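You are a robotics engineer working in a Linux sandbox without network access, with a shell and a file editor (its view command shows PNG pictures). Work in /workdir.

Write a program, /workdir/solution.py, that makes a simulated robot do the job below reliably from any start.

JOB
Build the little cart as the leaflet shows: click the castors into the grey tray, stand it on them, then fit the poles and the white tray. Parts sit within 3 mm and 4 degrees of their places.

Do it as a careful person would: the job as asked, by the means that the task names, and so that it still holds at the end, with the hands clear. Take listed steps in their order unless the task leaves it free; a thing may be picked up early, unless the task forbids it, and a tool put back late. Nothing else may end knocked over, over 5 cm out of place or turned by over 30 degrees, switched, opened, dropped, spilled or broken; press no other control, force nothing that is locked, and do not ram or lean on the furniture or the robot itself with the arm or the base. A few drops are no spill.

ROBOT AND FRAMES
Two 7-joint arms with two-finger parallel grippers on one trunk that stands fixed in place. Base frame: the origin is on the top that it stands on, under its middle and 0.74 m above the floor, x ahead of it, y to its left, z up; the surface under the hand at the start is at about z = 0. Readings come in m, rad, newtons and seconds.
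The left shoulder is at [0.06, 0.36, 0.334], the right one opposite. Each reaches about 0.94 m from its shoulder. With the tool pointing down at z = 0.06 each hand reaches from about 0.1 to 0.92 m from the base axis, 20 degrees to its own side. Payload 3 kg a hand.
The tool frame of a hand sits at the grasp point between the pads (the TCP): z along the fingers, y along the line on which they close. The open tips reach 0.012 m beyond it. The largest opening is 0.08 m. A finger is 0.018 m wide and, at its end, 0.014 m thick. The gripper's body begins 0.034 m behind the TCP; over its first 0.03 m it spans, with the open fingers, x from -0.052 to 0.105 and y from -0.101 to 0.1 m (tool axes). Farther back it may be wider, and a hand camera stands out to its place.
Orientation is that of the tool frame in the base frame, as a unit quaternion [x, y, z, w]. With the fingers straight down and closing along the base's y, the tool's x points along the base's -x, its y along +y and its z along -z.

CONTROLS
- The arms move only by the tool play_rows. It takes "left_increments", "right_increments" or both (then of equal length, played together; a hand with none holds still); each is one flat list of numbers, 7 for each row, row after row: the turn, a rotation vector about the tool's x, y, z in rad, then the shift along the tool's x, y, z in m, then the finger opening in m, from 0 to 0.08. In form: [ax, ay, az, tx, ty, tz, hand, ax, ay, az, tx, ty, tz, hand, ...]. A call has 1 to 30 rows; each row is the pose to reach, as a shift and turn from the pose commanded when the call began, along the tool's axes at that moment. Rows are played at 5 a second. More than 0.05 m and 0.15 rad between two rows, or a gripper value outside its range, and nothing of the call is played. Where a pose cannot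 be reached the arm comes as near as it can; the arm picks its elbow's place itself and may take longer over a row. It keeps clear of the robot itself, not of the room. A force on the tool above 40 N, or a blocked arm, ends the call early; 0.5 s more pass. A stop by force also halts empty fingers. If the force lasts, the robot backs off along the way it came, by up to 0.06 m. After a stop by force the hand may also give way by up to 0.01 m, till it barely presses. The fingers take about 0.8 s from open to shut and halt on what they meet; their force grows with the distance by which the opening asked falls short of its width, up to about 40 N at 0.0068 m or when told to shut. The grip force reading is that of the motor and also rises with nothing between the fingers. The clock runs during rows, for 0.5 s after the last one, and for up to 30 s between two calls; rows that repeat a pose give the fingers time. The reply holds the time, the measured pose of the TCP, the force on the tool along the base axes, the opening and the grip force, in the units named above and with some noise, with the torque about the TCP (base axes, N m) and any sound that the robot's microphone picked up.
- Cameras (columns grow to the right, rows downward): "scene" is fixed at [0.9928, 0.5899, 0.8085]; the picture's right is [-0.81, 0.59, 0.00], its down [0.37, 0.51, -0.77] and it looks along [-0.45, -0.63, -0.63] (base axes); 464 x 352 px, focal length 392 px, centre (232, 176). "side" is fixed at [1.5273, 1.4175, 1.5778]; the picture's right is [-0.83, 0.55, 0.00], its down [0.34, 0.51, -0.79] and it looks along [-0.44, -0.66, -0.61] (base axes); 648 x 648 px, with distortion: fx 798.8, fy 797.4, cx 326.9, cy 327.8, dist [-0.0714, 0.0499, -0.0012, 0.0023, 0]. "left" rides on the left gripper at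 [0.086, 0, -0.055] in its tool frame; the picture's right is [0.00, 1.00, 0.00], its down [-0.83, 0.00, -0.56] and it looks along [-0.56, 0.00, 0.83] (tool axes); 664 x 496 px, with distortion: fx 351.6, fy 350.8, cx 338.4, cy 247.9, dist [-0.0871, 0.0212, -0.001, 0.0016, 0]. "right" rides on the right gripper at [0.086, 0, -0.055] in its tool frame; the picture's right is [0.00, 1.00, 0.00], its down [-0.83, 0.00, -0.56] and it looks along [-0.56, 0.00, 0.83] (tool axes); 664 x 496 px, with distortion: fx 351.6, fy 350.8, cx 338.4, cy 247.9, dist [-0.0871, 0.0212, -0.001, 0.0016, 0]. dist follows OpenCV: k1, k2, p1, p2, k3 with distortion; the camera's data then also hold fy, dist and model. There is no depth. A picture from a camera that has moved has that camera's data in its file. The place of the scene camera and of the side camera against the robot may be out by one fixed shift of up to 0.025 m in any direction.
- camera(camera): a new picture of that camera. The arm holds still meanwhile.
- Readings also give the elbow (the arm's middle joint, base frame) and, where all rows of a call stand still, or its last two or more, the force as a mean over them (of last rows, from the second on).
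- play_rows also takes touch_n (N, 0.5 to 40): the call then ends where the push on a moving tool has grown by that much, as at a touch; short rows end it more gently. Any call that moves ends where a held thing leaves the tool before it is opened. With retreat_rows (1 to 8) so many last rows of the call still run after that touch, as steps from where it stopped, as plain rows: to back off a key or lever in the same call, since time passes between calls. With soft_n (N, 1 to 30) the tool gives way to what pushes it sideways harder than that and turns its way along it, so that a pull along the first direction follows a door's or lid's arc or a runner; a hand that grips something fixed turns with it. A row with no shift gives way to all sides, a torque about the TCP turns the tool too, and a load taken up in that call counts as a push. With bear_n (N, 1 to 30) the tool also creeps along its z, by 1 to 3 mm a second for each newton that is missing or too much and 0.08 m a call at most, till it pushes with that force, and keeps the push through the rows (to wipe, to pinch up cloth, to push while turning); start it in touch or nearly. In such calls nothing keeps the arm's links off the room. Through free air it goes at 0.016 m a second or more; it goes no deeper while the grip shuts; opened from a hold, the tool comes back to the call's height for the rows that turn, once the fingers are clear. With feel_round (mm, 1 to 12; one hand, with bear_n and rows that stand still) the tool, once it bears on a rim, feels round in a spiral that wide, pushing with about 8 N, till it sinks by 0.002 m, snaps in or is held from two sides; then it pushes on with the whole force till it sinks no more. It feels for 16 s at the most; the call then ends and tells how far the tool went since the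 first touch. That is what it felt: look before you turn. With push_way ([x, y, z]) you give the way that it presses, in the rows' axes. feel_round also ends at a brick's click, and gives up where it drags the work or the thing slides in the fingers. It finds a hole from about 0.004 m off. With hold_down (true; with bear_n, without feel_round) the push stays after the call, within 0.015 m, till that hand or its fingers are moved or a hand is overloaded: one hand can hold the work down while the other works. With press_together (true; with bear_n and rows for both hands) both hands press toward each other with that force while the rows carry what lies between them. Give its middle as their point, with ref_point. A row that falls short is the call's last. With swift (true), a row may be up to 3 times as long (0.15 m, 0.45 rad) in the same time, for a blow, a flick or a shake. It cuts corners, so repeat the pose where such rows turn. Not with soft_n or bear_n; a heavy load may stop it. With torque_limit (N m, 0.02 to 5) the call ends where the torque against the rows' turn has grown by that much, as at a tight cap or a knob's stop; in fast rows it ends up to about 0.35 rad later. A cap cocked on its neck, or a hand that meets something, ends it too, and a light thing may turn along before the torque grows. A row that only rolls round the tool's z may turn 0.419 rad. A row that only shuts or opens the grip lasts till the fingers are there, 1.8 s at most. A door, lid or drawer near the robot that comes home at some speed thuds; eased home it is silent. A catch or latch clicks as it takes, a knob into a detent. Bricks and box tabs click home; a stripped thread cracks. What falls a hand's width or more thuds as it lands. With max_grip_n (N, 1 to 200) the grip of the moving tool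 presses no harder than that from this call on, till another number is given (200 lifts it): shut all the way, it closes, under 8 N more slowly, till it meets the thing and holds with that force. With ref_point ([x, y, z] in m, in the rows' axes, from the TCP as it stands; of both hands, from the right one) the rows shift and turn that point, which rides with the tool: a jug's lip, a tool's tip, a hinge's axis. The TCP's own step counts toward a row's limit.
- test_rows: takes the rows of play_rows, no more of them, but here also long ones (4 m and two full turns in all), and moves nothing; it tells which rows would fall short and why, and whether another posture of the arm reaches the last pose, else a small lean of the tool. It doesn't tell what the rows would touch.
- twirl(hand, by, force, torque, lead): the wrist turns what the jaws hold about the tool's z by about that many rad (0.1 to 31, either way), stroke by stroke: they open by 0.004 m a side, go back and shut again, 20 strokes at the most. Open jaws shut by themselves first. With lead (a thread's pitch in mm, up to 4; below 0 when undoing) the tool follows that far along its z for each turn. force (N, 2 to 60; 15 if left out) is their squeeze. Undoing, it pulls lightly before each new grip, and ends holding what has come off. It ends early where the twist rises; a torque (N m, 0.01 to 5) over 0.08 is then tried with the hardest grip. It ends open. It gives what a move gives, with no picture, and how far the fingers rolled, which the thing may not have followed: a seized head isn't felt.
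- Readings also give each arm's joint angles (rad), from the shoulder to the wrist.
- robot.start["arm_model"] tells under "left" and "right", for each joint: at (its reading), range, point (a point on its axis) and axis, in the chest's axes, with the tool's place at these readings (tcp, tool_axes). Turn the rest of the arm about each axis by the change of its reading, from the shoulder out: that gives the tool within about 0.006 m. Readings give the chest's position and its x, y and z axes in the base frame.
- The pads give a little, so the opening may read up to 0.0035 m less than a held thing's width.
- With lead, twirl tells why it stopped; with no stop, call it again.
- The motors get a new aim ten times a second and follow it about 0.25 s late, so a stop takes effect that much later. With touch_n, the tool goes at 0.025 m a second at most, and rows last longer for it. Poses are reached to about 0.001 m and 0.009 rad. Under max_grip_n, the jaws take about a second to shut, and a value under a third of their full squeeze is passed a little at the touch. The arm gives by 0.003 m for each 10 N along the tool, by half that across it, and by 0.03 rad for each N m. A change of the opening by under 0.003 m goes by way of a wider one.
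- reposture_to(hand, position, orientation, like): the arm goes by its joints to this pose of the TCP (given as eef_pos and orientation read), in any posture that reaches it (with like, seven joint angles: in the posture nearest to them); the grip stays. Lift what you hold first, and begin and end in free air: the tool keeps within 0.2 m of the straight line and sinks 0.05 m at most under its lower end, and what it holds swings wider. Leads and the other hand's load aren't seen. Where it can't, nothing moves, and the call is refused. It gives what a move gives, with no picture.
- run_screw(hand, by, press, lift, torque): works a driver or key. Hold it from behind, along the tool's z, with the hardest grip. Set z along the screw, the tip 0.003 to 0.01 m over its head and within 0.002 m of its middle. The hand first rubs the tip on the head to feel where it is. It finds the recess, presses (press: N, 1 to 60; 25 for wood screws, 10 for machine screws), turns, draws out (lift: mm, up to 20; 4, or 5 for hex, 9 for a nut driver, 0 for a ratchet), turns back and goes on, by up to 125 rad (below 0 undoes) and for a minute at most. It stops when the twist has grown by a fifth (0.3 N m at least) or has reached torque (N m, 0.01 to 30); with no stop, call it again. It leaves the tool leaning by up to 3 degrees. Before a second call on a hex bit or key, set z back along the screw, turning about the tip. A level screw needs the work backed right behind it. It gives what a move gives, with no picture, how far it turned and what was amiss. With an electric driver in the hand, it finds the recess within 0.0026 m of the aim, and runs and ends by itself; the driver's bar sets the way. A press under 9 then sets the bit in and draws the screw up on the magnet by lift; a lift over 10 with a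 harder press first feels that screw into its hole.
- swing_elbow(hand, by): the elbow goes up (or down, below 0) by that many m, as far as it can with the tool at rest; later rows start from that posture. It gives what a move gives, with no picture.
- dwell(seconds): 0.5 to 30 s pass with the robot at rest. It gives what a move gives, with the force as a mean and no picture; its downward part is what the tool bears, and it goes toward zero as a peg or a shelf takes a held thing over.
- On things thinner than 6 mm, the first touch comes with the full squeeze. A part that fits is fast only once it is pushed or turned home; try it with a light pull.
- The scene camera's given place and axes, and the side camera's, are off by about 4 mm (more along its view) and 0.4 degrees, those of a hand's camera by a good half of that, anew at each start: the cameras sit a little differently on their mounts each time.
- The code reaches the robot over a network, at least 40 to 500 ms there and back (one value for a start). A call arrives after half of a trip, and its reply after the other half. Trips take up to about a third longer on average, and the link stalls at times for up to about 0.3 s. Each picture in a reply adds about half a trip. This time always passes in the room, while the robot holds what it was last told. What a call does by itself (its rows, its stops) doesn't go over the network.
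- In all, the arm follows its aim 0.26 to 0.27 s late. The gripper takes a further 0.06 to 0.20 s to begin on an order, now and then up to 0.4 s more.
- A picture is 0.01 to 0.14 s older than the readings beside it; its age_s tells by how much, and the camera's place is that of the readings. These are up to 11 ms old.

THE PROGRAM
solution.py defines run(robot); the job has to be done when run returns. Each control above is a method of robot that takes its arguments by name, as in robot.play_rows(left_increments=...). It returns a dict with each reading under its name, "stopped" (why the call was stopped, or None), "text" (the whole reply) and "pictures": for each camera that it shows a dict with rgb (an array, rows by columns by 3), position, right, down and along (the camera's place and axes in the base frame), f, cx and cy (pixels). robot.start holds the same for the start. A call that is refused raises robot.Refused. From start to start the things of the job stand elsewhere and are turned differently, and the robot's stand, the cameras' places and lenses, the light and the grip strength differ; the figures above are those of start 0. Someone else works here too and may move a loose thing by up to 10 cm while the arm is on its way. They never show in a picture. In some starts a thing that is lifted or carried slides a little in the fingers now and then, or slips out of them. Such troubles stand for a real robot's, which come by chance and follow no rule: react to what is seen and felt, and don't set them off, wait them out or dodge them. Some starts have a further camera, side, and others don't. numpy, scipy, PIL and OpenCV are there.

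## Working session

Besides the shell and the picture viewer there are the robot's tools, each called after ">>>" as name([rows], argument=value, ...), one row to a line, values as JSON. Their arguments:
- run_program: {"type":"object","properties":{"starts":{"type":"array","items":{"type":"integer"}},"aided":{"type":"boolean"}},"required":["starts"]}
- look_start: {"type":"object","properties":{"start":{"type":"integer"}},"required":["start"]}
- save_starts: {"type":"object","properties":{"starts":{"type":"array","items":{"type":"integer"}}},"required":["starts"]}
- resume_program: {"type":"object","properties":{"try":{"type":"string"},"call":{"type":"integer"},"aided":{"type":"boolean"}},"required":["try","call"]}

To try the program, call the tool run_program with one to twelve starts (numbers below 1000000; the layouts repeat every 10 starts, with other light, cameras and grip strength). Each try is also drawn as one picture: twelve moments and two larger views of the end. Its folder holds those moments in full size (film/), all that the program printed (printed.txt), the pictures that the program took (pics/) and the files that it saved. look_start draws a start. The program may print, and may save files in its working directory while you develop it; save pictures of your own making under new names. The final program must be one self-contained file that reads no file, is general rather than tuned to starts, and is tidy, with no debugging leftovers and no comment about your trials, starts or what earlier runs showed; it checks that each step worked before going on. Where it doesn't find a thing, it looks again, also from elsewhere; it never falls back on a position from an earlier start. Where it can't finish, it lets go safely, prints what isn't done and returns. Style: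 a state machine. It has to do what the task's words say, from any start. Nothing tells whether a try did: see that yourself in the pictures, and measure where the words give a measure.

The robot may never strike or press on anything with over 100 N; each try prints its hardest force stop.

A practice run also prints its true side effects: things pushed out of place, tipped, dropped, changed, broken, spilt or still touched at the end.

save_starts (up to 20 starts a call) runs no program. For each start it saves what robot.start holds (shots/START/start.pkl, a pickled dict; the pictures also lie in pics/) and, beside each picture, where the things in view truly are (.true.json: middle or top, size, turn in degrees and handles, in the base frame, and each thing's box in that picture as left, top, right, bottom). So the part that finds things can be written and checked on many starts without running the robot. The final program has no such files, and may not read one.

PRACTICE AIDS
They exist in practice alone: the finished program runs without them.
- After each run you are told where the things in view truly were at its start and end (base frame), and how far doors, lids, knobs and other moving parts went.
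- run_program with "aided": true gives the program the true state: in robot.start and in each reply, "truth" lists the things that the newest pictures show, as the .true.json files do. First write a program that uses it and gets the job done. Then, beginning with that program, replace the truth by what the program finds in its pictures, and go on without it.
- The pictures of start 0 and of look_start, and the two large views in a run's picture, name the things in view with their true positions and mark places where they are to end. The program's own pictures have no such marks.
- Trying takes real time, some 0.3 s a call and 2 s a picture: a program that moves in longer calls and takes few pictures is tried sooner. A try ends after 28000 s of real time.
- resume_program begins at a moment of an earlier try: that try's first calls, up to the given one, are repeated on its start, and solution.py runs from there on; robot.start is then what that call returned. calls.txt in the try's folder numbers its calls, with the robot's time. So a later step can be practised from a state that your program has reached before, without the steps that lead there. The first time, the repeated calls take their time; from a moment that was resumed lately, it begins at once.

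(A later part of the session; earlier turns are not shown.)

>>> run_program(starts=[57,58,59,60,61,64])

```text
start 57: the program ran to its end; ended at 721 s after 332 calls; force stops 0; side effects: none; picture: runs/040_start57/film.png
truly, at the start (base frame, m): grey cart tray middle [0.471, -0.125, 0.021], turned 88.0 degrees; cart pole middle [0.465, -0.493, 0.099], turned 0.0 degrees; cart pole middle [0.465, -0.413, 0.099], turned 0.0 degrees; cart pole middle [0.395, -0.493, 0.099], turned 0.0 degrees; cart pole middle [0.395, -0.413, 0.099], turned 0.0 degrees; white cart tray middle [0.464, 0.212, 0.021], turned -176.0 degrees; castor middle [0.615, -0.493, 0.043], turned 90.0 degrees; castor middle [0.571, -0.332, 0.021], turned 82.0 degrees; castor middle [0.535, -0.493, 0.043], turned 90.0 degrees; castor middle [0.449, -0.553, 0.022], turned -5.0 degrees; cart parts board middle [0.51, -0.453, 0.02], turned 90.0 degrees; cart leaflet middle [0.188, -0.03, 0.133], turned 94.0 degrees
truly, at the end (base frame, m): grey cart tray middle [0.48, -0.07, 0.068], turned -90.0 degrees; cart pole middle [0.402, -0.192, 0.155], turned 0.0 degrees; cart pole middle [0.402, 0.053, 0.155], turned 0.0 degrees; cart pole middle [0.558, -0.193, 0.155], turned 1.0 degrees; cart pole middle [0.558, 0.054, 0.155], turned 0.0 degrees; white cart tray middle [0.48, -0.069, 0.245], turned 90.0 degrees; castor middle [0.392, 0.053, 0.029], turned -90.0 degrees; castor middle [0.548, -0.193, 0.029], turned -90.0 degrees; castor middle [0.548, 0.053, 0.029], turned -90.0 degrees; castor middle [0.392, -0.193, 0.029], turned -90.0 degrees; cart parts board middle [0.51, -0.453, 0.02], turned 90.0 degrees
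place: the left arm stopped: stopped in row 9 (left hand): the held thing left the tool; t; The cart is built. | t 720.9 calls 332

start 58: the program ran to its end; ended at 888 s after 363 calls; force stops 0; side effects: none; picture: runs/040_start58/film.png
truly, at the start (base frame, m): grey cart tray middle [0.469, -0.074, 0.021], turned 88.0 degrees; cart pole middle [0.465, -0.443, 0.099], turned 0.0 degrees; cart pole middle [0.465, -0.363, 0.099], turned 0.0 degrees; cart pole middle [0.395, -0.443, 0.099], turned 0.0 degrees; cart pole middle [0.395, -0.363, 0.099], turned 0.0 degrees; white cart tray middle [0.573, 0.276, 0.021], turned -81.0 degrees; castor middle [0.615, -0.443, 0.043], turned 90.0 degrees; castor middle [0.615, -0.363, 0.043], turned 90.0 degrees; castor middle [0.535, -0.443, 0.043], turned 90.0 degrees; castor middle [0.559, -0.554, 0.021], turned -120.0 degrees; cart parts board middle [0.51, -0.403, 0.02], turned 90.0 degrees; cart leaflet middle [0.213, 0.02, 0.133], turned 94.0 degrees
truly, at the end (base frame, m): grey cart tray middle [0.478, -0.071, 0.068], turned 89.0 degrees; cart pole middle [0.401, 0.053, 0.155], turned -174.0 degrees; cart pole middle [0.399, -0.193, 0.155], turned 0.0 degrees; cart pole middle [0.557, 0.051, 0.155], turned 0.0 degrees; cart pole middle [0.555, -0.195, 0.155], turned 0.0 degrees; white cart tray middle [0.478, -0.071, 0.245], turned -91.0 degrees; castor middle [0.409, -0.193, 0.029], turned 89.0 degrees; castor middle [0.565, -0.195, 0.029], turned 89.0 degrees; castor middle [0.567, 0.051, 0.029], turned 89.0 degrees; castor middle [0.411, 0.053, 0.029], turned 89.0 degrees; cart parts board middle [0.51, -0.403, 0.02], turned 90.0 degrees
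place: it does not show how the pole lies in the fingers; place: it does not show how the pole lies in the fingers; place: the left arm stopped: stopped in row 1 (left hand): the held thing left the tool; t; The cart is built. | t 888.2 calls 363

start 59: the program ran to its end; ended at 650 s after 271 calls; force stops 0; side effects: none; picture: runs/040_start59/film.png
truly, at the start (base frame, m): grey cart tray middle [0.474, -0.077, 0.021], turned 87.0 degrees; cart pole middle [0.465, -0.443, 0.099], turned 0.0 degrees; cart pole middle [0.465, -0.363, 0.099], turned 0.0 degrees; cart pole middle [0.395, -0.443, 0.099], turned 0.0 degrees; cart pole middle [0.395, -0.363, 0.099], turned 0.0 degrees; white cart tray middle [0.513, 0.248, 0.021], turned -100.0 degrees; castor middle [0.615, -0.443, 0.043], turned 90.0 degrees; castor middle [0.615, -0.363, 0.043], turned 90.0 degrees; castor middle [0.535, -0.443, 0.043], turned 90.0 degrees; castor middle [0.366, -0.599, 0.021], turned 131.0 degrees; cart parts board middle [0.51, -0.403, 0.02], turned 90.0 degrees; cart leaflet middle [0.186, -0.062, 0.133], turned 90.0 degrees
truly, at the end (base frame, m): grey cart tray middle [0.478, -0.091, 0.068], turned -90.0 degrees; cart pole middle [0.401, -0.215, 0.155], turned 1.0 degrees; cart pole middle [0.4, 0.031, 0.155], turned 0.0 degrees; cart pole middle [0.557, -0.214, 0.155], turned 0.0 degrees; cart pole middle [0.555, 0.032, 0.155], turned 0.0 degrees; white cart tray middle [0.479, -0.091, 0.245], turned -90.0 degrees; castor middle [0.546, 0.032, 0.029], turned -89.0 degrees; castor middle [0.39, 0.031, 0.029], turned -90.0 degrees; castor middle [0.391, -0.215, 0.029], turned -90.0 degrees; castor middle [0.547, -0.214, 0.029], turned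 -90.0 degrees; cart parts board middle [0.51, -0.403, 0.02], turned 90.0 degrees
fetch_white_tray: the white tray is not where it was; The cart is built. | t 649.9 calls 271

start 60: the program ran to its end; ended at 756 s after 341 calls; force stops 0; side effects: none; picture: runs/040_start60/film.png
truly, at the start (base frame, m): grey cart tray middle [0.459, -0.073, 0.021], turned 84.0 degrees; cart pole middle [0.465, -0.443, 0.099], turned 0.0 degrees; cart pole middle [0.465, -0.363, 0.099], turned 0.0 degrees; cart pole middle [0.395, -0.443, 0.099], turned 0.0 degrees; cart pole middle [0.395, -0.363, 0.099], turned 0.0 degrees; white cart tray middle [0.488, 0.26, 0.021], turned 114.0 degrees; castor middle [0.615, -0.443, 0.043], turned 90.0 degrees; castor middle [0.615, -0.363, 0.043], turned 90.0 degrees; castor middle [0.566, -0.53, 0.021], turned -118.0 degrees; castor middle [0.535, -0.363, 0.043], turned 90.0 degrees; cart parts board middle [0.51, -0.403, 0.02], turned 90.0 degrees; cart leaflet middle [0.175, -0.068, 0.133], turned 90.0 degrees
truly, at the end (base frame, m): grey cart tray middle [0.481, -0.069, 0.068], turned -90.0 degrees; cart pole middle [0.403, 0.054, 0.155], turned 0.0 degrees; cart pole middle [0.403, -0.192, 0.155], turned 0.0 degrees; cart pole middle [0.559, -0.192, 0.155], turned 0.0 degrees; cart pole middle [0.559, 0.053, 0.155], turned 0.0 degrees; white cart tray middle [0.481, -0.069, 0.245], turned 90.0 degrees; castor middle [0.549, 0.054, 0.029], turned -90.0 degrees; castor middle [0.393, 0.054, 0.029], turned -90.0 degrees; castor middle [0.549, -0.192, 0.029], turned -91.0 degrees; castor middle [0.393, -0.192, 0.029], turned -91.0 degrees; cart parts board middle [0.51, -0.403, 0.02], turned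 90.0 degrees
left_eef_pos: [0.4499, 0.4295, 0.3794]; left_orientation: [0.383, 0.924, 0.001, -0.002]; left_wrist_force: [-0.1, -0.5, -1.0]; left_torque: [-0.01, 0.01, 0.01]; left_grip_width: 0.0803; left_finger_force: 0.1; left_eef_pos: [0.5939, 0.1579, 0.296]; place: the castor does not go home; The cart is built. | t 756.2 calls 341

start 61: the program ran to its end; ended at 723 s after 316 calls; force stops 0; side effects: none; picture: runs/040_start61/film.png
truly, at the start (base frame, m): grey cart tray middle [0.5, -0.093, 0.021], turned 90.0 degrees; cart pole middle [0.465, -0.443, 0.099], turned 0.0 degrees; cart pole middle [0.465, -0.363, 0.099], turned 0.0 degrees; cart pole middle [0.395, -0.443, 0.099], turned 0.0 degrees; cart pole middle [0.395, -0.363, 0.099], turned 0.0 degrees; white cart tray middle [0.497, 0.303, 0.021], turned 136.0 degrees; castor middle [0.615, -0.443, 0.043], turned 90.0 degrees; castor middle [0.709, -0.186, 0.021], turned -6.0 degrees; castor middle [0.535, -0.443, 0.043], turned 90.0 degrees; castor middle [0.319, -0.521, 0.021], turned 83.0 degrees; cart parts board middle [0.51, -0.403, 0.02], turned 90.0 degrees; cart leaflet middle [0.17, -0.068, 0.133], turned 86.0 degrees
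truly, at the end (base frame, m): grey cart tray middle [0.477, -0.071, 0.068], turned 90.0 degrees; cart pole middle [0.4, 0.053, 0.155], turned -4.0 degrees; cart pole middle [0.399, -0.193, 0.155], turned 0.0 degrees; cart pole middle [0.556, 0.052, 0.155], turned -1.0 degrees; cart pole middle [0.555, -0.194, 0.155], turned 0.0 degrees; white cart tray middle [0.478, -0.07, 0.245], turned 90.0 degrees; castor middle [0.565, -0.194, 0.029], turned 90.0 degrees; castor middle [0.566, 0.052, 0.029], turned 90.0 degrees; castor middle [0.409, -0.193, 0.029], turned 90.0 degrees; castor middle [0.41, 0.053, 0.029], turned 90.0 degrees; cart parts board middle [0.51, -0.403, 0.02], turned 90.0 degrees
left_eef_pos: [0.4505, 0.4302, 0.3805]; left_orientation: [0.383, 0.924, 0.0, 0.001]; left_wrist_force: [-0.2, 0.5, -0.7]; left_torque: [-0.01, -0.01, -0.03]; left_grip_width: 0.08; left_finger_force: 0.1; fetch_white_tray: the white tray is not where it was; The cart is built. | t 722.7 calls 316

start 64: the program ran to its end; ended at 632 s after 286 calls; force stops 0; side effects: none; picture: runs/040_start64/film.png
truly, at the start (base frame, m): grey cart tray middle [0.468, -0.078, 0.021], turned 91.0 degrees; cart pole middle [0.465, -0.443, 0.099], turned 0.0 degrees; cart pole middle [0.465, -0.363, 0.099], turned 0.0 degrees; cart pole middle [0.395, -0.443, 0.099], turned 0.0 degrees; cart pole middle [0.395, -0.363, 0.099], turned 0.0 degrees; white cart tray middle [0.512, 0.326, 0.021], turned 25.0 degrees; castor middle [0.615, -0.443, 0.043], turned 90.0 degrees; castor middle [0.615, -0.363, 0.043], turned 90.0 degrees; castor middle [0.535, -0.443, 0.043], turned 90.0 degrees; castor middle [0.535, -0.363, 0.043], turned 90.0 degrees;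 cart parts board middle [0.51, -0.403, 0.02], turned 90.0 degrees; cart leaflet middle [0.201, -0.009, 0.133], turned 91.0 degrees
truly, at the end (base frame, m): grey cart tray middle [0.484, -0.063, 0.068], turned -89.0 degrees; cart pole middle [0.403, 0.058, 0.155], turned 2.0 degrees; cart pole middle [0.408, -0.188, 0.155], turned 1.0 degrees; cart pole middle [0.559, 0.062, 0.155], turned 9.0 degrees; cart pole middle [0.564, -0.184, 0.155], turned 1.0 degrees; white cart tray middle [0.484, -0.063, 0.245], turned -89.0 degrees; castor middle [0.549, 0.061, 0.029], turned -89.0 degrees; castor middle [0.393, 0.058, 0.029], turned -89.0 degrees; castor middle [0.554, -0.185, 0.029], turned -89.0 degrees; castor middle [0.398, -0.188, 0.029], turned -89.0 degrees; cart parts board middle [0.51, -0.403, 0.02], turned 90.0 degrees
place: the right arm stopped: stopped in row 9 (right hand): the held thing left the tool;; place: the left arm stopped: stopped in row 9 (left hand): the held thing left the tool; t; survey: the white tray is not found; The cart is built. | t 631.8 calls 286
```

```bash
cd /workdir && sed -n '/== fetch_pole/,$p' runs/040_start58/trace.txt | cut -c1-170 | head -120
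```

```text
== fetch_pole call 168 pic 42 t 422 real 429 cpu 39
plan right pole [ 0.4643 -0.363   0.0998] tilts 0 0 (0.036, 0.016, 0.0, False) [ 0.4001 -0.1931  0.1552]
    fit pole pic42 [0.8] moved 0.6 0.6 -> [ 464.57 -363.31   99.31] yaw 0.27 z [0.0045 0.009  0.9999]
    fit pole pic42 [0.81] moved 0.7 0.2 -> [ 464.6  -363.37   98.65] yaw 0.27 z [0.008  0.0092 0.9999]
    fit pole pic43 [0.8] moved 1.5 0.6 -> [ 465.32 -363.11   97.39] yaw 0.27 z [0.0174 0.0044 0.9998]
    fit pole pic43 [0.8] moved 0.6 0.6 -> [ 465.34 -363.17   98.  ] yaw 0.27 z [0.0077 0.005  1.    ]
== place call 176 pic 44 t 440 real 446 cpu 39
    hold 1 0.93 [-2.5  0.1  0.8] 1.3 [0. 0. 0.]
    fit grey tray pic44 [0.85] moved 0.4 0.2 -> [478.09 -70.26  88.92] yaw 90.15 z [-0.0001  0.0002  1.    ]
  miss [-0.1  0.5 29. ]
  high -1.5 False [-0.4 -0.8  3.8]
== fetch_pole call 183 pic 45 t 454 real 464 cpu 40
plan right pole [ 0.4651 -0.443   0.0995] tilts 0 0 (0.036, 0.016, 0.0, False) [0.3998 0.0526 0.1549]
    fit pole pic45 [0.75] moved 0.8 0.5 -> [ 465.5  -443.38   98.95] yaw 0.27 z [-0.0024  0.0063  1.    ]
    fit pole pic45 [0.77] moved 0.7 0.1 -> [ 465.64 -443.41   98.24] yaw 0.27 z [-0.0005  0.0064  1.    ]
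    fit pole pic46 [0.79] moved 1.7 0.9 -> [ 466.44 -442.85   96.9 ] yaw 0.27 z [0.0146 0.0011 0.9999]
    fit pole pic46 [0.71] moved 1.8 1.0 -> [ 466.21 -443.     98.72] yaw 0.27 z [-0.0036 -0.0003  1.    ]
== place call 191 pic 47 t 469 real 477 cpu 40
    hold 1 0.49 [ 4.4  0.5 -1.3] 3.2 [0. 0. 0.]
    hold 4 0.62 [ 2.3  0.8 13.9] 1.5 [0. 0. 0.]
    hold 36 0.62 [ 2.3  0.8 13.9] 1.5 [0. 0. 0.]
    fit grey tray pic47 [0.88] moved 1.3 0.2 -> [479.18 -70.36  89.62] yaw 89.92 z [-0.0002  0.0006  1.    ]
== place call 193 pic 48 t 474 real 487 cpu 42
    hold 1 0.47 [ 4.  -0.3  4.1] 2.8 [-0.8  0.  -0. ]
    hold 4 0.48 [ 3.4 -0.4  4.7] 3.2 [0.5 0.2 0. ]
    hold 36 0.53 [ 6.4 -0.5  2. ] 1.6 [-0.7 -0.5  0.4]
place: it does not show how the pole lies in the fingers
== recover call 199 pic 51 t 487 real 506 cpu 45
== survey call 200 pic 51 t 492 real 510 cpu 45
    fit board pic53 [0.97] moved 0.1 0.1 -> [ 509.73 -402.59    0.13] yaw 0.20 z [0.0006 0.0013 1.    ]
    fit grey tray pic53 [0.79] moved 1.0 0.2 -> [478.43 -70.12  89.05] yaw 89.73 z [-0.     0.001  1.   ]
    fit white tray pic53 [0.89] moved 0.6 0.0 -> [571.85 275.91  39.95] yaw -81.12 z [-0.0005  0.0015  1.    ]
    things boa@-[ 510. -403.    0.] gre@-[478. -70.  89.] whi@-[572. 276.  40.] cas@gr cas@gr cas@gr cas@gr pol@gr pol@ri pol@bo pol@bo str@-[ 450. -434.   60.] str@-[ 45
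== place call 207 pic 54 t 511 real 530 cpu 47
    hold 1 0.42 [0.7 0.1 1.5] 3.0 [-0.5 -0.1  0.2]
    hold 4 0.49 [ 1.   0.7 17.1] 1.9 [ 0.3 -0.1 -0. ]
    hold 36 0.46 [5.8 0.1 0.7] 1.8 [-0.2 -0.1  0.1]
place: it does not show how the pole lies in the fingers
== recover call 214 pic 57 t 529 real 550 cpu 51
== set_down call 215 pic 57 t 535 real 553 cpu 51
  [219] play_ r 546.4 {'touch_n': 3} stopped in row 4 (right hand): the force on the tool changed by as muc [0.464, -0.3631, 0.2264] F [-0.5, -0.3, 1.2] [-0.02, 0.0, 0.0]
  miss [-0.5 -0.3 45.5]
  [220] play_ r 547.8 {'touch_n': 6.0} stopped in row 3 (right hand): the force on the tool changed by as muc [0.4646, -0.3631, 0.2265] F [-0.7, 0.0, 1.2] [-0.05, 0.03, -
  high 45.6 False [-0.7  0.   1.2]
== lay_down call 222 pic 57 t 554 real 568 cpu 51
  [223] play_ r 556.4 {'touch_n': 3} stopped in row 5 (right hand): the force on the tool changed by as muc [0.4021, 0.1698, 0.1877] F [0.0, 0.2, 0.7] [0.02, -0.01, -0.02
  laid [0.4006 0.1709 0.1059] [ 0.0205 -0.01    0.9997]
== survey call 225 pic 57 t 560 real 571 cpu 51
    fit board pic60 [0.96] moved 0.4 0.1 -> [ 510.05 -402.47    0.24] yaw 0.25 z [0.0005 0.0013 1.    ]
    fit grey tray pic60 [0.77] moved 0.9 0.0 -> [477.53 -70.15  89.33] yaw 89.73 z [-0.0002  0.0008  1.    ]
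    fit white tray pic60 [0.84] moved 0.5 0.0 -> [571.99 276.2   40.32] yaw -81.09 z [-0.0006  0.0019  1.    ]
    things boa@-[ 510. -402.    0.] gre@-[478. -70.  89.] whi@-[572. 276.  40.] cas@gr cas@gr cas@gr cas@gr pol@gr pol@bo pol@bo str@-[338. 229.  21.]
== seek_pole call 239 pic 61 t 588 real 590 cpu 52
pole guess [0.3396 0.2268 0.0075] [ 0.7029 -0.7113  0.0032] 3.314682342636609
pole fit [0.3364 0.2298 0.0071] [ 0.7018 -0.7124  0.0024] 0.7805211970253799
== fetch_pole call 253 pic 67 t 625 real 618 cpu 55
plan left pole [0.3364 0.2298 0.0082] tilts 15 75 (0.03, 0.016, 1.5, False) [0.4001 0.0533 0.1552]
    fit pole pic67 [0.91] moved 1.5 0.6 -> [336.55 230.17   6.71] yaw -5.77 z [ 0.7011 -0.713  -0.0086]
    fit pole pic67 [0.92] moved 1.1 0.3 -> [336.11 230.62   5.82] yaw -18.56 z [ 0.701 -0.713 -0.014]
    fit pole pic68 [0.84] moved 1.0 0.5 -> [335.9  231.35   6.52] yaw 4.80 z [ 0.7012 -0.713  -0.0059]
    fit pole pic68 [0.81] moved 1.2 0.3 -> [336.55 230.52   7.17] yaw 32.56 z [ 0.7011 -0.713  -0.0015]
== place call 261 pic 69 t 645 real 631 cpu 55
  [262] play_ l 646.6  stopped in row 1 (left hand): the held thing left the tool; the comman [0.388, 0.1784, 0.0623] F [-0.6, 0.0, 0.6] [0.03, 0.0, 0.0] g 0.0 
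place: the left arm stopped: stopped in row 1 (left hand): the held thing left the tool; the commanded pose is now the measured one
== recover call 262 pic 69 t 647 real 632 cpu 56
== survey call 264 pic 69 t 654 real 636 cpu 56
    fit board pic70 [1.0] moved 0.7 0.0 -> [ 509.65 -403.02    0.25] yaw 0.25 z [0.0005 0.0012 1.    ]
    fit grey tray pic70 [0.73] moved 0.9 0.2 -> [476.88 -70.76  89.58] yaw 89.88 z [0.     0.0003 1.    ]
    fit white tray pic70 [0.88] moved 0.8 0.1 -> [571.61 275.5   40.51] yaw -81.02 z [-0.0005  0.0021  1.    ]
    things boa@-[ 510. -403.    0.] gre@-[477. -71.  90.] whi@-[572. 276.  41.] cas@gr cas@gr cas@gr cas@gr pol@gr pol@bo pol@bo str@-[357. 189.  21.]
== seek_pole call 270 pic 71 t 671 real 647 cpu 56
pole guess [0.3253 0.2131 0.008 ] [-0.7061  0.7081  0.0009] 2.4267093524834595
pole fit [0.3225 0.2158 0.0066] [-0.7045  0.7097 -0.0029] 0.7724986027165424
== fetch_pole call 284 pic 77 t 707 real 674 cpu 59
plan left pole [0.3225 0.2158 0.0082] tilts 30 60 (0.03, 0.016, 2.0, False) [0.3991 0.0524 0.1555]
    fit pole pic77 [0.82] moved 1.3 0.1 -> [323.14 215.82   7.09] yaw 78.40 z [-0.7058  0.7084 -0.0047]
    fit pole pic77 [0.81] moved 0.3 0.4 -> [323.25 215.72   6.79] yaw 29.05 z [-0.7059  0.7083  0.002 ]
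    fit pole pic78 [0.85] moved 2.1 0.3 -> [323.59 214.91   4.89] yaw 0.45 z [-0.7057  0.7084  0.007 ]
    fit pole pic78 [0.82] moved 1.5 0.6 -> [323.48 215.24   6.39] yaw -23.66 z [-0.7052  0.7088  0.0181]
  [291] play_ l 725.7 {'touch_n': 4} stopped in row 10 (left hand): the force on the tool changed by as muc [0.3764, 0.1605, 0.0155] F [0.0, 0.1, -0.2] [0.05, -0.02, 0.01
== place call 293 pic 79 t 730 real 690 cpu 60
    hold 1 0.82 [-0.3  0.6  0.3] 2.2 [ 0.3 -0.2  0.4]
    fit grey tray pic81 [0.84] moved 2.2 0.0 -> [478.91 -70.04  89.74] yaw 89.92 z [-0.0002 -0.      1.    ]
  miss [-0.5 -1.1 28.6]
  [302] play_ l 751.3 {'touch_n': 6.0} stopped in row 16 (left hand): the force on the tool changed by as muc [0.4024, 0.0599, 0.2312] F [0.1, 0.1, 0.8] [-0.01, 0.01, 0.0
  high 0.1 False [0.1 0.1 0.8]
== fetch_pole call 304 pic 82 t 754 real 715 cpu 60
plan right pole [ 0.3942 -0.3634  0.0994] tilts 0 0 (0.036, 0.016, 0.0, False) [ 0.5567 -0.1932  0.1558]
    fit pole pic82 [0.78] moved 0.8 0.8 -> [ 394.68 -363.2    98.83] yaw 0.25 z [-0.0024  0.0134  0.9999]
    fit pole pic82 [0.81] moved 0.8 0.3 -> [ 394.72 -363.29   97.99] yaw 0.25 z [-0.0034  0.0193  0.9998]
    fit pole pic83 [0.73] moved 0.6 0.4 -> [ 394.87 -362.74   97.77] yaw 0.25 z [-0.004   0.0269  0.9996]
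    fit pole pic83 [0.69, 0.68] moved 0.9 0.6 -> [ 394.81 -363.03   98.67] yaw 0.25 z [-0.004   0.0159  0.9999]
== place call 313 pic 84 t 775 real 729 cpu 61
    hold 1 0.85 [-1.7  0.1 -0.4] 0.2 [0. 0. 0.]
    fit grey tray pic84 [0.9] moved 1.6 0.1 -> [477.52 -70.89  89.59] yaw 89.99 z [-0.0002  0.0002  1.    ]
  miss [-0.4  0.2 27.9]
  [318] play_ r 786.0 {'touch_n': 6.0} stopped in row 16 (right hand): the force on the tool changed by as mu [0.5559, -0.1958, 0.2218] F [0.3, 0.1, 0.4] [-0.01, 0.02, -0
  high -1.5 False [0.3 0.1 0.4]
== fetch_pole call 320 pic 85 t 789 real 744 cpu 61
plan right pole [ 0.395  -0.4437  0.0995] tilts 0 0 (0.036, 0.016, 0.0, False) [0.5555 0.0521 0.1556]
    fit pole pic85 [0.76] moved 0.5 0.8 -> [ 395.05 -443.3    99.14] yaw 0.25 z [-0.0041  0.0123  0.9999]
    fit pole pic85 [0.77] moved 0.5 0.2 -> [ 395.07 -443.33   98.61] yaw 0.25 z [-0.0044  0.0155  0.9999]
    fit pole pic86 [0.68, 0.72] moved 1.4 0.7 -> [ 393.96 -442.63   98.21] yaw 0.23 z [0.0064 0.0205 0.9998]
    fit pole pic86 [0.71] moved 0.6 0.4 -> [ 393.92 -442.82   98.83] yaw 0.23 z [0.0063 0.0138 0.9999]
== place call 328 pic 87 t 804 real 755 cpu 62
    hold 1 0.93 [-3.6 -0.2  1.4] 0.8 [0. 0. 0.]
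    fit grey tray pic87 [0.86] moved 0.8 0.2 -> [478.34 -70.9   89.82] yaw 89.82 z [-0.0001  0.0002  1.    ]
  miss [ 0.4 -0.4 29.9]
  high -0.3 False [-0.1  1.1  3.8]
== fetch_white_tray call 335 pic 88 t 821 real 773 cpu 62
plan left white tray [0.5716 0.2755 0.0405] tilts 0 0 (0.036, 0.0035, 0.0, False) [ 0.4783 -0.0709  0.2668]
    fit white tray pic88 [0.94] moved 0.9 0.1 -> [571.68 276.42  40.66] yaw -80.92 z [-0.0004  0.0021  1.    ]
    fit white tray pic88 [0.94] moved 0.1 0.0 -> [571.67 276.46  40.69] yaw -80.92 z [-0.0002  0.0021  1.    ]
    fit white tray pic89 [0.73] moved 0.4 0.0 -> [571.65 276.74  40.47] yaw -80.92 z [0.0001 0.002  1.    ]
    fit white tray pic89 [0.85] moved 0.3 0.1 -> [571.67 276.41  40.53] yaw -80.88 z [0.0001 0.0017 1.    ]
== place call 344 pic 90 t 846 real 791 cpu 62
    hold 1 0.43 [-0.2 -0.6  4.8] 1.2 [0. 0. 0.]
    hold 4 0.84 [-0.  -0.3 10.2] 2.2 [0. 0. 0.]
    fit grey tray pic91 [0.76] moved 0.7 0.1 -> [477.7  -70.71  89.52] yaw 89.69 z [-0.0002  0.0004  1.    ]
  miss [-0.1 -0.7 25.5]
```

```bash
cd /workdir && sed -n '/== fetch_castor/,/== fetch_grey/p' runs/040_start60/trace.txt | grep -v "^left_\|^right_" | cut -c1-170 | head -120
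```

```text
== fetch_castor call 30 pic 14 t 68 real 89 cpu 9
plan right castor [ 0.6154 -0.3624  0.0519] tilts 1 0 (0.056, 0.036, 0.3, False) [ 0.3573 -0.1849  0.0686]
    fit castor pic14 [0.79] moved 1.3 0.8 -> [ 616.32 -363.11   52.36] yaw 0.26 z [ 0.0066 -0.0035 -1.    ]
    fit castor pic14 [0.78] moved 0.1 0.8 -> [ 616.2  -363.1    52.36] yaw 0.17 z [ 0.0203 -0.0011 -0.9998]
    fit castor pic15 [0.93] moved 1.8 0.3 -> [ 615.57 -363.06   50.66] yaw 0.08 z [ 0.0153 -0.0023 -0.9999]
    fit castor pic15 [0.86] moved 0.1 0.1 -> [ 615.49 -363.06   50.75] yaw 0.14 z [ 0.017  -0.0018 -0.9999]
== place call 39 pic 16 t 94 real 110 cpu 10
    hold 1 0.85 [-0.6  0.4 -0.1] 0.5 [0. 0. 0.]
    fit grey tray pic16 [0.86] moved 0.8 0.2 -> [458.73 -72.32  -0.45] yaw 83.91 z [ 0.0002 -0.0005 -1.    ]
  miss [-0.2  0.3 17.9]
  [44] play_ r 103.0 {'touch_n': 10.0} stopped in row 11 (right hand): the force on the tool changed by as mu [0.3564, -0.1865, 0.0693] F [0.6, -0.7, -0.4] [0.01, 0.0, 0.
  high -0.4 True [ 0.6 -0.7 -0.4]
== fetch_castor call 46 pic 17 t 106 real 123 cpu 11
plan right castor [ 0.6152 -0.4422  0.0513] tilts 0 0 (0.056, 0.036, 0.3, False) [ 0.5133 -0.2018  0.0681]
    fit castor pic17 [0.79] moved 1.1 0.8 -> [ 615.32 -442.88   52.14] yaw 0.24 z [ 0.0049 -0.0006 -1.    ]
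    fit castor pic17 [0.79] moved 0.1 0.1 -> [ 615.28 -442.87   52.25] yaw 0.30 z [ 0.0053 -0.0002 -1.    ]
    fit castor pic18 [0.93] moved 1.3 0.4 -> [ 615.67 -442.97   51.03] yaw 0.00 z [ 0.0033 -0.0038 -1.    ]
    fit castor pic18 [0.84] moved 0.4 0.5 -> [ 615.58 -442.92   51.37] yaw 0.22 z [ 0.0103 -0.0022 -0.9999]
== place call 54 pic 19 t 120 real 135 cpu 11
    hold 1 0.9 [-0.3  0.5  0.4] 0.6 [0. 0. 0.]
    fit grey tray pic19 [0.9] moved 2.5 0.2 -> [457.16 -74.21  -0.16] yaw 83.69 z [ 0.0004 -0.0005 -1.    ]
  miss [ 0.8 -0.1 16.8]
  [59] play_ r 128.8 {'touch_n': 10.0}  [0.5117, -0.2034, 0.0703] F [-2.9, -2.0, 6.9] [-0.04, 0.05, 0.01] g 0.0358 ['heard: snap']
  high -0.4 True [-2.9 -2.   6.9]
== fetch_castor call 61 pic 20 t 132 real 147 cpu 12
plan right castor [ 0.5344 -0.3627  0.0515] tilts 10 10 (0.056, 0.036, 0.3, False) [0.3832 0.0578 0.0682]
    fit castor pic20 [0.81] moved 1.1 1.3 -> [ 534.83 -362.92   52.49] yaw 0.16 z [-0.0017  0.0076 -1.    ]
    fit castor pic20 [0.81] moved 0.2 0.2 -> [ 534.89 -362.86   52.66] yaw 0.09 z [-0.0024  0.0114 -0.9999]
    fit castor pic21 [0.91] moved 2.0 0.8 -> [ 534.22 -363.27   50.84] yaw -0.19 z [ 0.0106  0.0071 -0.9999]
    fit castor pic21 [0.81] moved 0.1 0.3 -> [ 534.27 -363.19   50.75] yaw -0.06 z [ 0.0144  0.0042 -0.9999]
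== place call 70 pic 22 t 151 real 161 cpu 12
    hold 1 0.89 [-0.2  0.3 -0.8] 1.2 [0. 0. 0.]
    fit grey tray pic22 [0.93] moved 0.5 0.1 -> [457.15 -73.78  -0.01] yaw 83.78 z [ 0.0003 -0.0004 -1.    ]
  miss [-0.9  0.3 16.7]
  [75] play_ r 161.5 {'touch_n': 10.0} stopped in row 10 (right hand): the force on the tool changed by as mu [0.3839, 0.0582, 0.0689] F [0.2, -0.6, 0.7] [0.06, 0.19, 0.0
  high -0.0 True [ 0.2 -0.6  0.7]
== fetch_castor call 77 pic 23 t 164 real 176 cpu 13
stray [ 0.5607 -0.5242  0.0205] [ 0.5579 -0.526   0.0189] [ 0.8802 -0.4652  0.0942] 0.7445453892477929
plan right castor [ 0.5579 -0.526   0.0189] tilts 15 15 (0.044, 0.036, 1.0, False) [ 0.471  -0.0199  0.0505]
    fit castor pic25 [0.86] moved 0.6 1.1 -> [ 558.49 -526.01   18.72] yaw -29.15 z [ 0.8812 -0.4666  0.0763]
    fit castor pic25 [0.87] moved 0.1 0.1 -> [ 558.5  -526.01   18.59] yaw -29.53 z [ 0.8813 -0.4667  0.0742]
    fit castor pic26 [0.88] moved 0.4 0.9 -> [ 558.84 -526.14   18.77] yaw -29.28 z [ 0.8826 -0.4665  0.0585]
    fit castor pic26 [0.87] moved 1.3 0.5 -> [ 558.1  -525.76   19.83] yaw -30.03 z [ 0.8817 -0.467   0.067 ]
== place call 90 pic 27 t 201 real 217 cpu 23
== lay_down call 92 pic 27 t 210 real 226 cpu 23
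  [93] play_ r 212.5 {'touch_n': 3} stopped in row 11 (right hand): the force on the tool changed by as mu [0.469, -0.0197, 0.0546] F [0.0, 0.4, 1.1] [0.01, 0.0, 0.02] g 
  laid [ 0.4714 -0.0201  0.0498] [-0.9904  0.1082  0.0861]
stray [ 0.471  -0.0199  0.0505] [ 0.4705 -0.0208  0.0514] [-0.993   0.1055  0.0537] 0.7812805176751036
== fetch_castor call 99 pic 29 t 220 real 241 cpu 28
plan right castor [ 0.4705 -0.0208  0.0514] tilts 53 40 (0.056, 0.036, 2.3, False) [0.5381 0.0412 0.0685]
    fit castor pic30 [0.87] moved 2.5 1.9 -> [467.99 -20.86  51.26] yaw 171.58 z [-0.9902  0.1095  0.0862]
    fit castor pic30 [0.81] moved 0.4 2.2 -> [468.38 -20.8   51.19] yaw 171.93 z [-0.9857  0.1142  0.1235]
  [105] play_ r 234.8 {'touch_n': 4} stopped in row 9 (right hand): the force on the tool changed by as muc [0.4718, -0.0209, 0.0544] F [-0.1, -0.1, 0.3] [-0.03, -0.02, -
== place call 107 pic 31 t 238 real 257 cpu 29
    hold 1 0.79 [ 0.4  0.3 -0.8] 4.9 [0. 0. 0.]
    hold 4 0.79 [ 0.4  0.3 -0.8] 4.9 [0. 0. 0.]
    fit grey tray pic31 [0.89] moved 2.1 0.3 -> [458.51 -75.27   0.4 ] yaw 83.51 z [ 0.0006 -0.0004 -1.    ]
  miss [ 1.1  0.2 16.8]
  [112] play_ r 247.8 {'touch_n': 10.0} stopped in row 7 (right hand): the force on the tool changed by as muc [0.5354, 0.0415, 0.0797] F [-0.9, 0.0, 1.4] [0.02, -0.03, 0
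  high 10.4 False [-0.9  0.   1.4]
  [113] play_ r 253.9 {'bear_n': 10.0, 'feel_round': 3, 'push_way': [-0.7036026316110677, 0.01181981425691935, 0.7104953404357491]} stopped in row 2 (right hand): it sank
  felt [-1.9 -1.8 -0.2] False t: 253.9
== place call 114 pic 32 t 256 real 282 cpu 30
    hold 1 0.73 [-0.  -0.5  0.1] 0.4 [-0.8 -0.3  1. ]
    hold 4 0.73 [-0.  -0.5  0.1] 0.4 [-0.8 -0.3  1. ]
    hold 36 0.73 [-0.  -0.5  0.1] 0.4 [-0.8 -0.3  1. ]
    fit grey tray pic34 [0.72] moved 3.3 1.4 -> [461.77 -75.56   0.55] yaw 82.12 z [ 0.0009 -0.0003 -1.    ]
  miss [ 0.4  0.4 16.9]
  [127] play_ r 281.2 {'touch_n': 10.0} stopped in row 8 (right hand): the force on the tool changed by as muc [0.5409, 0.0386, 0.0794] F [-0.1, -0.1, 1.0] [0.02, 0.0, 0.
  high 9.9 False [-0.1 -0.1  1. ]
  [128] play_ r 286.8 {'bear_n': 10.0, 'feel_round': 3, 'push_way': [-0.7056193356655396, 0.008476635294024232, 0.7085404009574998]} stopped in row 2 (right hand): it san
  felt [-0.6 -2.5 -0.1] False t: 286.8
== place call 129 pic 35 t 288 real 326 cpu 35
    hold 1 0.71 [-0.   0.6  0. ] 0.4 [-0.4 -0.8  0.7]
    hold 4 0.71 [-0.   0.6  0. ] 0.5 [-0.4 -0.8  0.7]
    hold 36 0.71 [-0.   0.6  0. ] 0.5 [-0.4 -0.8  0.7]
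    fit grey tray pic37 [0.78] moved 4.3 1.6 -> [465.7  -77.25   0.3 ] yaw 80.48 z [ 0.001  -0.0004 -1.    ]
  miss [ 1.   0.1 16.2]
  [139] play_ r 312.4 {'touch_n': 10.0} stopped in row 7 (right hand): the force on the tool changed by as muc [0.549, 0.0349, 0.0794] F [-0.6, -0.4, 0.3] [0.0, -0.01, -0
  high 10.0 False [-0.6 -0.4  0.3]
  [140] play_ r 318.6 {'bear_n': 10.0, 'feel_round': 3, 'push_way': [-0.7005669049308123, 0.0046070920673985044, 0.7135718509150598]} stopped in row 2 (right hand): it sa
  felt [ 1.3 -3.9 -0.1] False t: 318.6
place: the castor does not go home
== recover call 141 pic 38 t 320 real 368 cpu 40
== set_down call 142 pic 38 t 321 real 369 cpu 40
== lay_down call 150 pic 38 t 336 real 385 cpu 41
  [151] play_ r 338.5 {'touch_n': 3} stopped in row 10 (right hand): the force on the tool changed by as mu [0.3378, 0.1113, 0.0429] F [0.4, 0.6, 1.2] [0.02, -0.02, 0.0] 
  laid [0.3402 0.1102 0.0395] [-0.6904  0.1137 -0.7144]
== survey call 153 pic 38 t 341 real 389 cpu 41
    fit board pic41 [0.96] moved 1.1 0.1 -> [ 509.93 -402.58   -0.06] yaw 0.15 z [-0.0002 -0.0007  1.    ]
    fit grey tray pic41 [0.87] moved 3.1 2.1 -> [468.78 -77.37   0.07] yaw 78.39 z [ 0.0012 -0.0001 -1.    ]
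    fit white tray pic41 [0.9] moved 0.5 0.0 -> [488.38 260.1   40.26] yaw -65.72 z [ 0.0001 -0.      1.    ]
    things boa@-[ 510. -403.   -0.] gre@-[469. -77.   0.] whi@-[488. 260.  40.] cas@gr cas@gr cas@gr pol@bo pol@bo pol@bo pol@bo str@-[360. 112.  20.]
== fetch_castor call 164 pic 42 t 367 real 408 cpu 42
stray [0.36   0.1124 0.0205] [0.3603 0.1103 0.019 ] [-0.9365  0.3401  0.0852] 0.7878135272259512
plan left castor [0.3603 0.1103 0.019 ] tilts 15 15 (0.056, 0.036, 0.3, False) [ 0.4876 -0.0251  0.0506]
    fit castor pic44 [0.91] moved 0.6 0.8 -> [359.8  110.47  18.71] yaw 160.29 z [-0.9378  0.3398  0.0719]
    fit castor pic44 [0.91] moved 0.3 0.2 -> [359.77 110.53  18.44] yaw 158.70 z [-0.9385  0.3382  0.0698]
    fit castor pic45 [0.91] moved 0.6 0.1 -> [359.97 110.52  19.03] yaw 157.76 z [-0.9381  0.3392  0.0704]
    fit castor pic45 [0.91] moved 0.1 0.2 -> [360.04 110.47  19.13] yaw 157.84 z [-0.9384  0.3387  0.0677]
== place call 187 pic 46 t 413 real 452 cpu 50
== lay_down call 188 pic 46 t 417 real 458 cpu 51
  [189] play_ l 420.1 {'touch_n': 3} stopped in row 11 (left hand): the force on the tool changed by as muc [0.4872, -0.023, 0.0517] F [-0.1, 0.5, -0.2] [0.05, -0.01, -0.
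  laid [ 0.4885 -0.0238  0.0491] [-0.9759  0.1993  0.0887]
stray [ 0.4876 -0.0251  0.0506] [ 0.4871 -0.0239  0.05  ] [-0.9786  0.1844  0.0918] 0.6753562859515947
== fetch_castor call 198 pic 48 t 443 real 487 cpu 56
plan right castor [ 0.4871 -0.0239  0.05  ] tilts 45 50 (0.056, 0.036, 2.3, False) [0.5601 0.0294 0.0687]
    fit castor pic49 [0.79] moved 0.8 2.9 -> [486.74 -24.31  49.45] yaw 159.53 z [-0.9801  0.1936  0.043 ]
    fit castor pic49 [0.7, 0.69] moved 0.1 2.0 -> [486.7  -24.31  49.38] yaw 132.46 z [-0.9808  0.1947  0.008 ]
== place call 206 pic 50 t 464 real 504 cpu 57
    hold 1 0.78 [-2.1  0.1 -2.2] 3.0 [-1.1 -0.7  0.5]
    hold 4 0.78 [-2.1  0.1 -2.2] 3.0 [-1.1 -0.7  0.5]
    fit grey tray pic52 [0.7] moved 2.4 0.5 -> [469.65 -79.66  -0.05] yaw 78.87 z [ 0.0014 -0.0002 -1.    ]
  miss [-0.2 -0.5 17.2]
  [215] play_ r 484.8 {'touch_n': 10.0} stopped in row 11 (right hand): the force on the tool changed by as mu [0.5601, 0.0289, 0.0704] F [0.4, -0.3, 0.2] [-0.03, 0.01, 0
  high 0.2 True [ 0.4 -0.3  0.2]
== fetch_grey_tray call 217 pic 53 t 488 real 532 cpu 58
```

```bash
cd /workdir && grep -n -B12 -A40 "held thing left" runs/040_start64/trace.txt | grep -v "^[0-9]*-left_\|^[0-9]*-right_" | cut -c1-190 | head -150
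```

```text
63-    fit grey tray pic26 [0.92] moved 1.4 0.2 -> [469.65 -78.     0.38] yaw 89.82 z [-0.0007  0.0002 -1.    ]
64-    fit grey tray pic26 [0.93] moved 0.3 0.0 -> [469.68 -78.21   0.21] yaw 89.82 z [-0.0004  0.0002 -1.    ]
65-    fit grey tray pic27 [0.94] moved 1.5 0.0 -> [469.72 -79.7    0.08] yaw 89.85 z [-0.0001  0.     -1.    ]
66-    fit grey tray pic27 [0.92] moved 0.3 0.0 -> [469.71 -79.38   0.1 ] yaw 89.83 z [ 0.0002 -0.0002 -1.    ]
67-== hand_over call 107 pic 28 t 234 real 239 cpu 15
68-    hold 1 0.62 [ 0.5 -1.4 -0.7] 0.5 [0. 0. 0.]
69-    hold 4 0.62 [ 0.5 -1.4 -0.7] 0.5 [0. 0. 0.]
70-    hold 36 0.62 [ 0.5 -1.4 -0.7] 0.5 [0. 0. 0.]
71-    hold 1 0.62 [ 0.8 -0.1  0.3] 0.3 [0. 0. 0.]
72-    hold 4 0.62 [ 0.8 -0.1  0.3] 0.3 [0. 0. 0.]
73-    hold 36 0.63 [ 0.7 -0.1  0.3] 0.2 [0. 0. 0.]
74-== place call 117 pic 30 t 262 real 290 cpu 21
75:  [123] play_ r 274.1  stopped in row 9 (right hand): the held thing left the tool; the comma [0.4884, -0.0376, 0.213] F [-0.6, -0.2, -0.9] [0.01, -0.02, -0.01] g 0.0 ['heard: thud']
76:place: the right arm stopped: stopped in row 9 (right hand): the held thing left the tool; the commanded pose is now the measured one
77-== recover call 123 pic 30 t 274 real 303 cpu 21
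78-== survey call 125 pic 30 t 278 real 306 cpu 21
79-    fit board pic33 [0.93] moved 0.8 0.0 -> [ 509.42 -403.34    0.76] yaw -0.21 z [0.0005 0.001  1.    ]
80-level [0.5086 0.0443 0.0891] [ 0.0012 -0.0002  1.    ] 0.7965410394068461
81-    fit grey tray pic33 [0.8] moved 0.0 0.0 -> [508.65  44.27  89.05] yaw -179.20 z [ 0.0016 -0.0002  1.    ]
82-    fit white tray pic33 [0.9] moved 0.2 0.0 -> [512.17 325.46  40.93] yaw 25.10 z [-0.     -0.0005  1.    ]
83-    things boa@-[ 509. -403.    1.] whi@-[512. 325.  41.] cas@gr cas@gr cas@gr cas@gr pol@bo pol@bo pol@bo pol@bo gre@-[509.  44.  89.]
84-== fetch_grey_tray call 135 pic 34 t 300 real 323 cpu 24
85-plan right grey tray [0.5087 0.0443 0.089 ] tilts 0 0 (0.036, 0.0035, 0.0, False) [ 0.48  -0.07   0.089]
86-    fit grey tray pic34 [0.81] moved 1.1 0.1 -> [508.66  43.57  89.95] yaw -179.13 z [ 0.0014 -0.0006  1.    ]
87-    fit grey tray pic34 [0.82] moved 0.3 0.0 -> [508.44  43.52  90.14] yaw -179.15 z [ 0.0014 -0.0006  1.    ]
88-    fit grey tray pic35 [0.9] moved 1.1 0.2 -> [509.02  44.4   90.01] yaw -179.38 z [ 0.0013 -0.0007  1.    ]
89-    fit grey tray pic35 [0.82] moved 1.1 0.2 -> [508.36  43.52  90.26] yaw -179.21 z [ 0.0012 -0.0007  1.    ]
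90-== place call 143 pic 36 t 319 real 339 cpu 25
91-== lay_down call 144 pic 36 t 323 real 345 cpu 25
92-  [145] play_ r 327.4 {'touch_n': 6} stopped in row 17 (right hand): the force on the tool changed by as mu [0.5732, -0.0693, 0.0784] F [-1.2, 0.4, -2.3] [-0.11, -0.24, -0.02] g 0.0037 
93-  laid [ 0.4808 -0.0697  0.0908] [0.0078 0.0006 1.    ]
94-== survey call 147 pic 36 t 330 real 353 cpu 25
95-    fit board pic39 [0.92] moved 0.2 0.0 -> [ 509.32 -403.4     0.87] yaw -0.25 z [0.0005 0.0016 1.    ]
96-    fit grey tray pic39 [0.82] moved 1.3 0.2 -> [480.43 -68.86  89.55] yaw -90.19 z [0.0005 0.0003 1.    ]
97-    fit white tray pic39 [0.89] moved 0.2 0.0 -> [512.09 325.43  41.07] yaw 25.13 z [ 0.0001 -0.0005  1.    ]
98-    things boa@-[ 509. -403.    1.] whi@-[512. 325.  41.] cas@gr cas@gr cas@gr cas@gr gre@-[480. -69.  90.] pol@bo pol@bo pol@bo pol@bo
99-== fetch_pole call 157 pic 40 t 354 real 369 cpu 26
100-plan right pole [ 0.4649 -0.3629  0.0995] tilts 1 0 (0.036, 0.016, 0.0, False) [ 0.4021 -0.1916  0.1556]
101-    fit pole pic40 [0.87] moved 1.0 0.4 -> [ 465.22 -363.62   98.93] yaw -0.25 z [0.0124 0.0037 0.9999]
102-    fit pole pic40 [0.87] moved 0.6 0.1 -> [ 465.32 -363.67   98.38] yaw -0.25 z [0.0142 0.0042 0.9999]
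103-    fit pole pic41 [0.82] moved 1.2 0.2 -> [ 466.27 -363.47   97.67] yaw -0.25 z [0.0148 0.0015 0.9999]
104-    fit pole pic41 [0.83] moved 0.8 0.6 -> [ 466.32 -363.48   98.44] yaw -0.25 z [0.0043 0.0013 1.    ]
105-== place call 165 pic 42 t 370 real 380 cpu 27
106-    hold 1 0.89 [-0.5  0.2 -0.8] 0.7 [0. 0. 0.]
107-    fit grey tray pic42 [0.9] moved 0.7 0.1 -> [480.53 -69.4   90.03] yaw -90.26 z [ 0.0007 -0.0002  1.    ]
108-  miss [ 0.2 -0.1 29. ]
109-  [170] play_ r 380.0 {'touch_n': 6.0} stopped in row 16 (right hand): the force on the tool changed by as mu [0.4008, -0.1914, 0.2231] F [-0.2, 0.3, 0.9] [0.0, 0.02, -0.02] g 0.0145 
110-  high -0.7 False [-0.2  0.3  0.9]
111-== fetch_pole call 172 pic 43 t 383 real 394 cpu 27
112-plan right pole [ 0.4642 -0.4433  0.1004] tilts 0 0 (0.036, 0.016, 0.0, False) [0.4031 0.0539 0.1561]
113-    fit pole pic43 [0.86] moved 0.8 0.6 -> [ 464.68 -443.47   99.76] yaw -0.25 z [0.0116 0.0033 0.9999]
114-    fit pole pic43 [0.87] moved 0.8 0.2 -> [ 464.83 -443.46   99.02] yaw -0.25 z [0.0141 0.0027 0.9999]
115-    fit pole pic44 [0.83] moved 1.1 0.2 -> [ 465.52 -443.66   98.12] yaw -0.25 z [0.0175 0.0024 0.9998]
116-    fit pole pic44 [0.84] moved 0.6 0.6 -> [ 465.72 -443.31   98.62] yaw -0.25 z [ 0.0077 -0.0011  1.    ]
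--
139-== place call 210 pic 51 t 453 real 468 cpu 30
140-    hold 1 0.93 [-2.9 -0.2  0.7] 1.0 [0. 0. 0.]
141-    fit grey tray pic51 [0.9] moved 0.9 0.0 -> [479.28 -69.07  90.04] yaw -90.23 z [ 0.0006 -0.0006  1.    ]
142-  miss [-1.4  0.6 29.1]
143-  high -0.9 False [0.2 0.1 2.7]
144-== fetch_white_tray call 217 pic 52 t 468 real 485 cpu 30
145-plan left white tray [0.5121 0.3254 0.0411] tilts 0 0 (0.036, 0.0035, 0.0, False) [ 0.4794 -0.0692  0.267 ]
146-    fit white tray pic52 [0.88] moved 0.9 0.1 -> [511.84 324.61  41.26] yaw 25.23 z [ 0.0001 -0.0004  1.    ]
147-    fit white tray pic52 [0.88] moved 0.1 0.0 -> [511.82 324.59  41.31] yaw 25.23 z [ 0.0002 -0.0003  1.    ]
148-    fit white tray pic53 [0.84] moved 0.8 0.2 -> [511.77 325.26  40.84] yaw 25.00 z [0.0003 0.0001 1.    ]
149-    fit white tray pic53 [0.81] moved 0.5 0.3 -> [512.04 324.81  40.96] yaw 25.28 z [ 0.001  -0.0001  1.    ]
150-== place call 227 pic 54 t 492 real 505 cpu 30
151:  [229] play_ l 501.7  stopped in row 9 (left hand): the held thing left the tool; the comman [0.5646, 0.0422, 0.2933] F [-0.9, 0.4, 0.1] [0.0, -0.01, 0.02] g 0.0 
152:place: the left arm stopped: stopped in row 9 (left hand): the held thing left the tool; the commanded pose is now the measured one
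153-== recover call 229 pic 54 t 502 real 516 cpu 31
154-== survey call 231 pic 54 t 505 real 518 cpu 31
155-    fit board pic57 [0.88] moved 0.3 0.0 -> [ 509.23 -403.24    0.69] yaw -0.22 z [0.0006 0.0017 1.    ]
156-level [ 0.464  -0.0766  0.2659] [-0.     -0.0001  1.    ] 0.2758588297655599
157-leaning [ 0.7061 -0.0252  0.0592] [0.3793 0.0672 0.9228] 0.4793104473247284
158-    fit white tray pic57 [0.48, 0.48] moved 0.0 0.0 -> [706.11 -25.18  59.24] yaw -138.90 z [0.3793 0.0672 0.9228]
159-survey: the white tray is not found
160-== recover call 241 pic 58 t 526 real 543 cpu 40
161-== survey call 241 pic 58 t 526 real 543 cpu 40
162-    fit board pic61 [0.93] moved 0.8 0.1 -> [ 509.38 -404.01    0.83] yaw -0.12 z [0.0005 0.0016 1.    ]
163-level [ 0.214  -0.0976  0.041 ] [ 0.0001 -0.      1.    ] 0.4168532008799858
164-leaning [ 0.7026 -0.0258  0.0476] [ 0.4467 -0.0189  0.8945] 0.7257676406368612
165-    fit white tray pic61 [0.72] moved 0.1 0.0 -> [702.6  -25.81  47.56] yaw -138.78 z [ 0.4467 -0.0188  0.8945]
166-    fit grey tray pic61 [0.74] moved 5.8 1.6 -> [481.09 -63.63  89.06] yaw -88.59 z [ 0.0008 -0.0005  1.    ]
167-    things boa@-[ 509. -404.    1.] cas@gr cas@gr cas@gr cas@gr gre@-[481. -64.  89.] pol@gr pol@gr pol@gr pol@gr whi@-[703. -26.  48.]
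168-== fetch_white_tray call 251 pic 62 t 554 real 571 cpu 49
169-plan right white tray [ 0.7026 -0.0258  0.0476] tilts 27 0 (0.036, 0.0035, 0.0, False) [ 0.4812 -0.0637  0.2661]
170-    fit white tray pic62 [0.67, 0.67] moved 9.4 0.1 -> [708.4  -18.88  45.1 ] yaw -138.87 z [ 0.4466 -0.0189  0.8945]
171-    fit white tray pic62 [0.66, 0.66] moved 0.5 0.0 -> [708.17 -19.15  45.38] yaw -138.88 z [ 0.4466 -0.0191  0.8945]
172-== place call 270 pic 63 t 588 real 593 cpu 50
173-    hold 1 0.42 [ 0.7  0.2 -0.7] 2.1 [0. 0. 0.]
174-    hold 4 0.42 [ 0.7  0.2 -0.7] 2.1 [0. 0. 0.]
175-    hold 36 0.75 [ 8.3  0.2 -1.1] 0.7 [0. 0. 0.]
176-    fit grey tray pic64 [0.68, 0.68] moved 0.9 0.0 -> [481.98 -63.94  89.01] yaw -88.59 z [ 0.0008 -0.0005  1.    ]
177-  miss [ 0.3 -0.4 25.1]
178-  high -0.8 False [ 0.8 -1.   0.8]
179-== inspect call 280 pic 65 t 614 real 629 cpu 54
180-    fit grey tray pic66 [0.76] moved 1.9 0.3 -> [483.69 -63.26  89.34] yaw -88.93 z [ 0.0008 -0.0004  1.    ]
181-    fit white tray pic66 [0.9] moved 0.5 0.1 -> [484.03 -63.57 266.71] yaw -88.89 z [ 0.0029 -0.0004  1.    ]
182-  gaps [0.54   0.5435 0.2037 0.2001] [0.0002 0.0002 0.1774]
183-== finish call 285 pic 67 t 626 real 638 cpu 54
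184-The cart is built.
```

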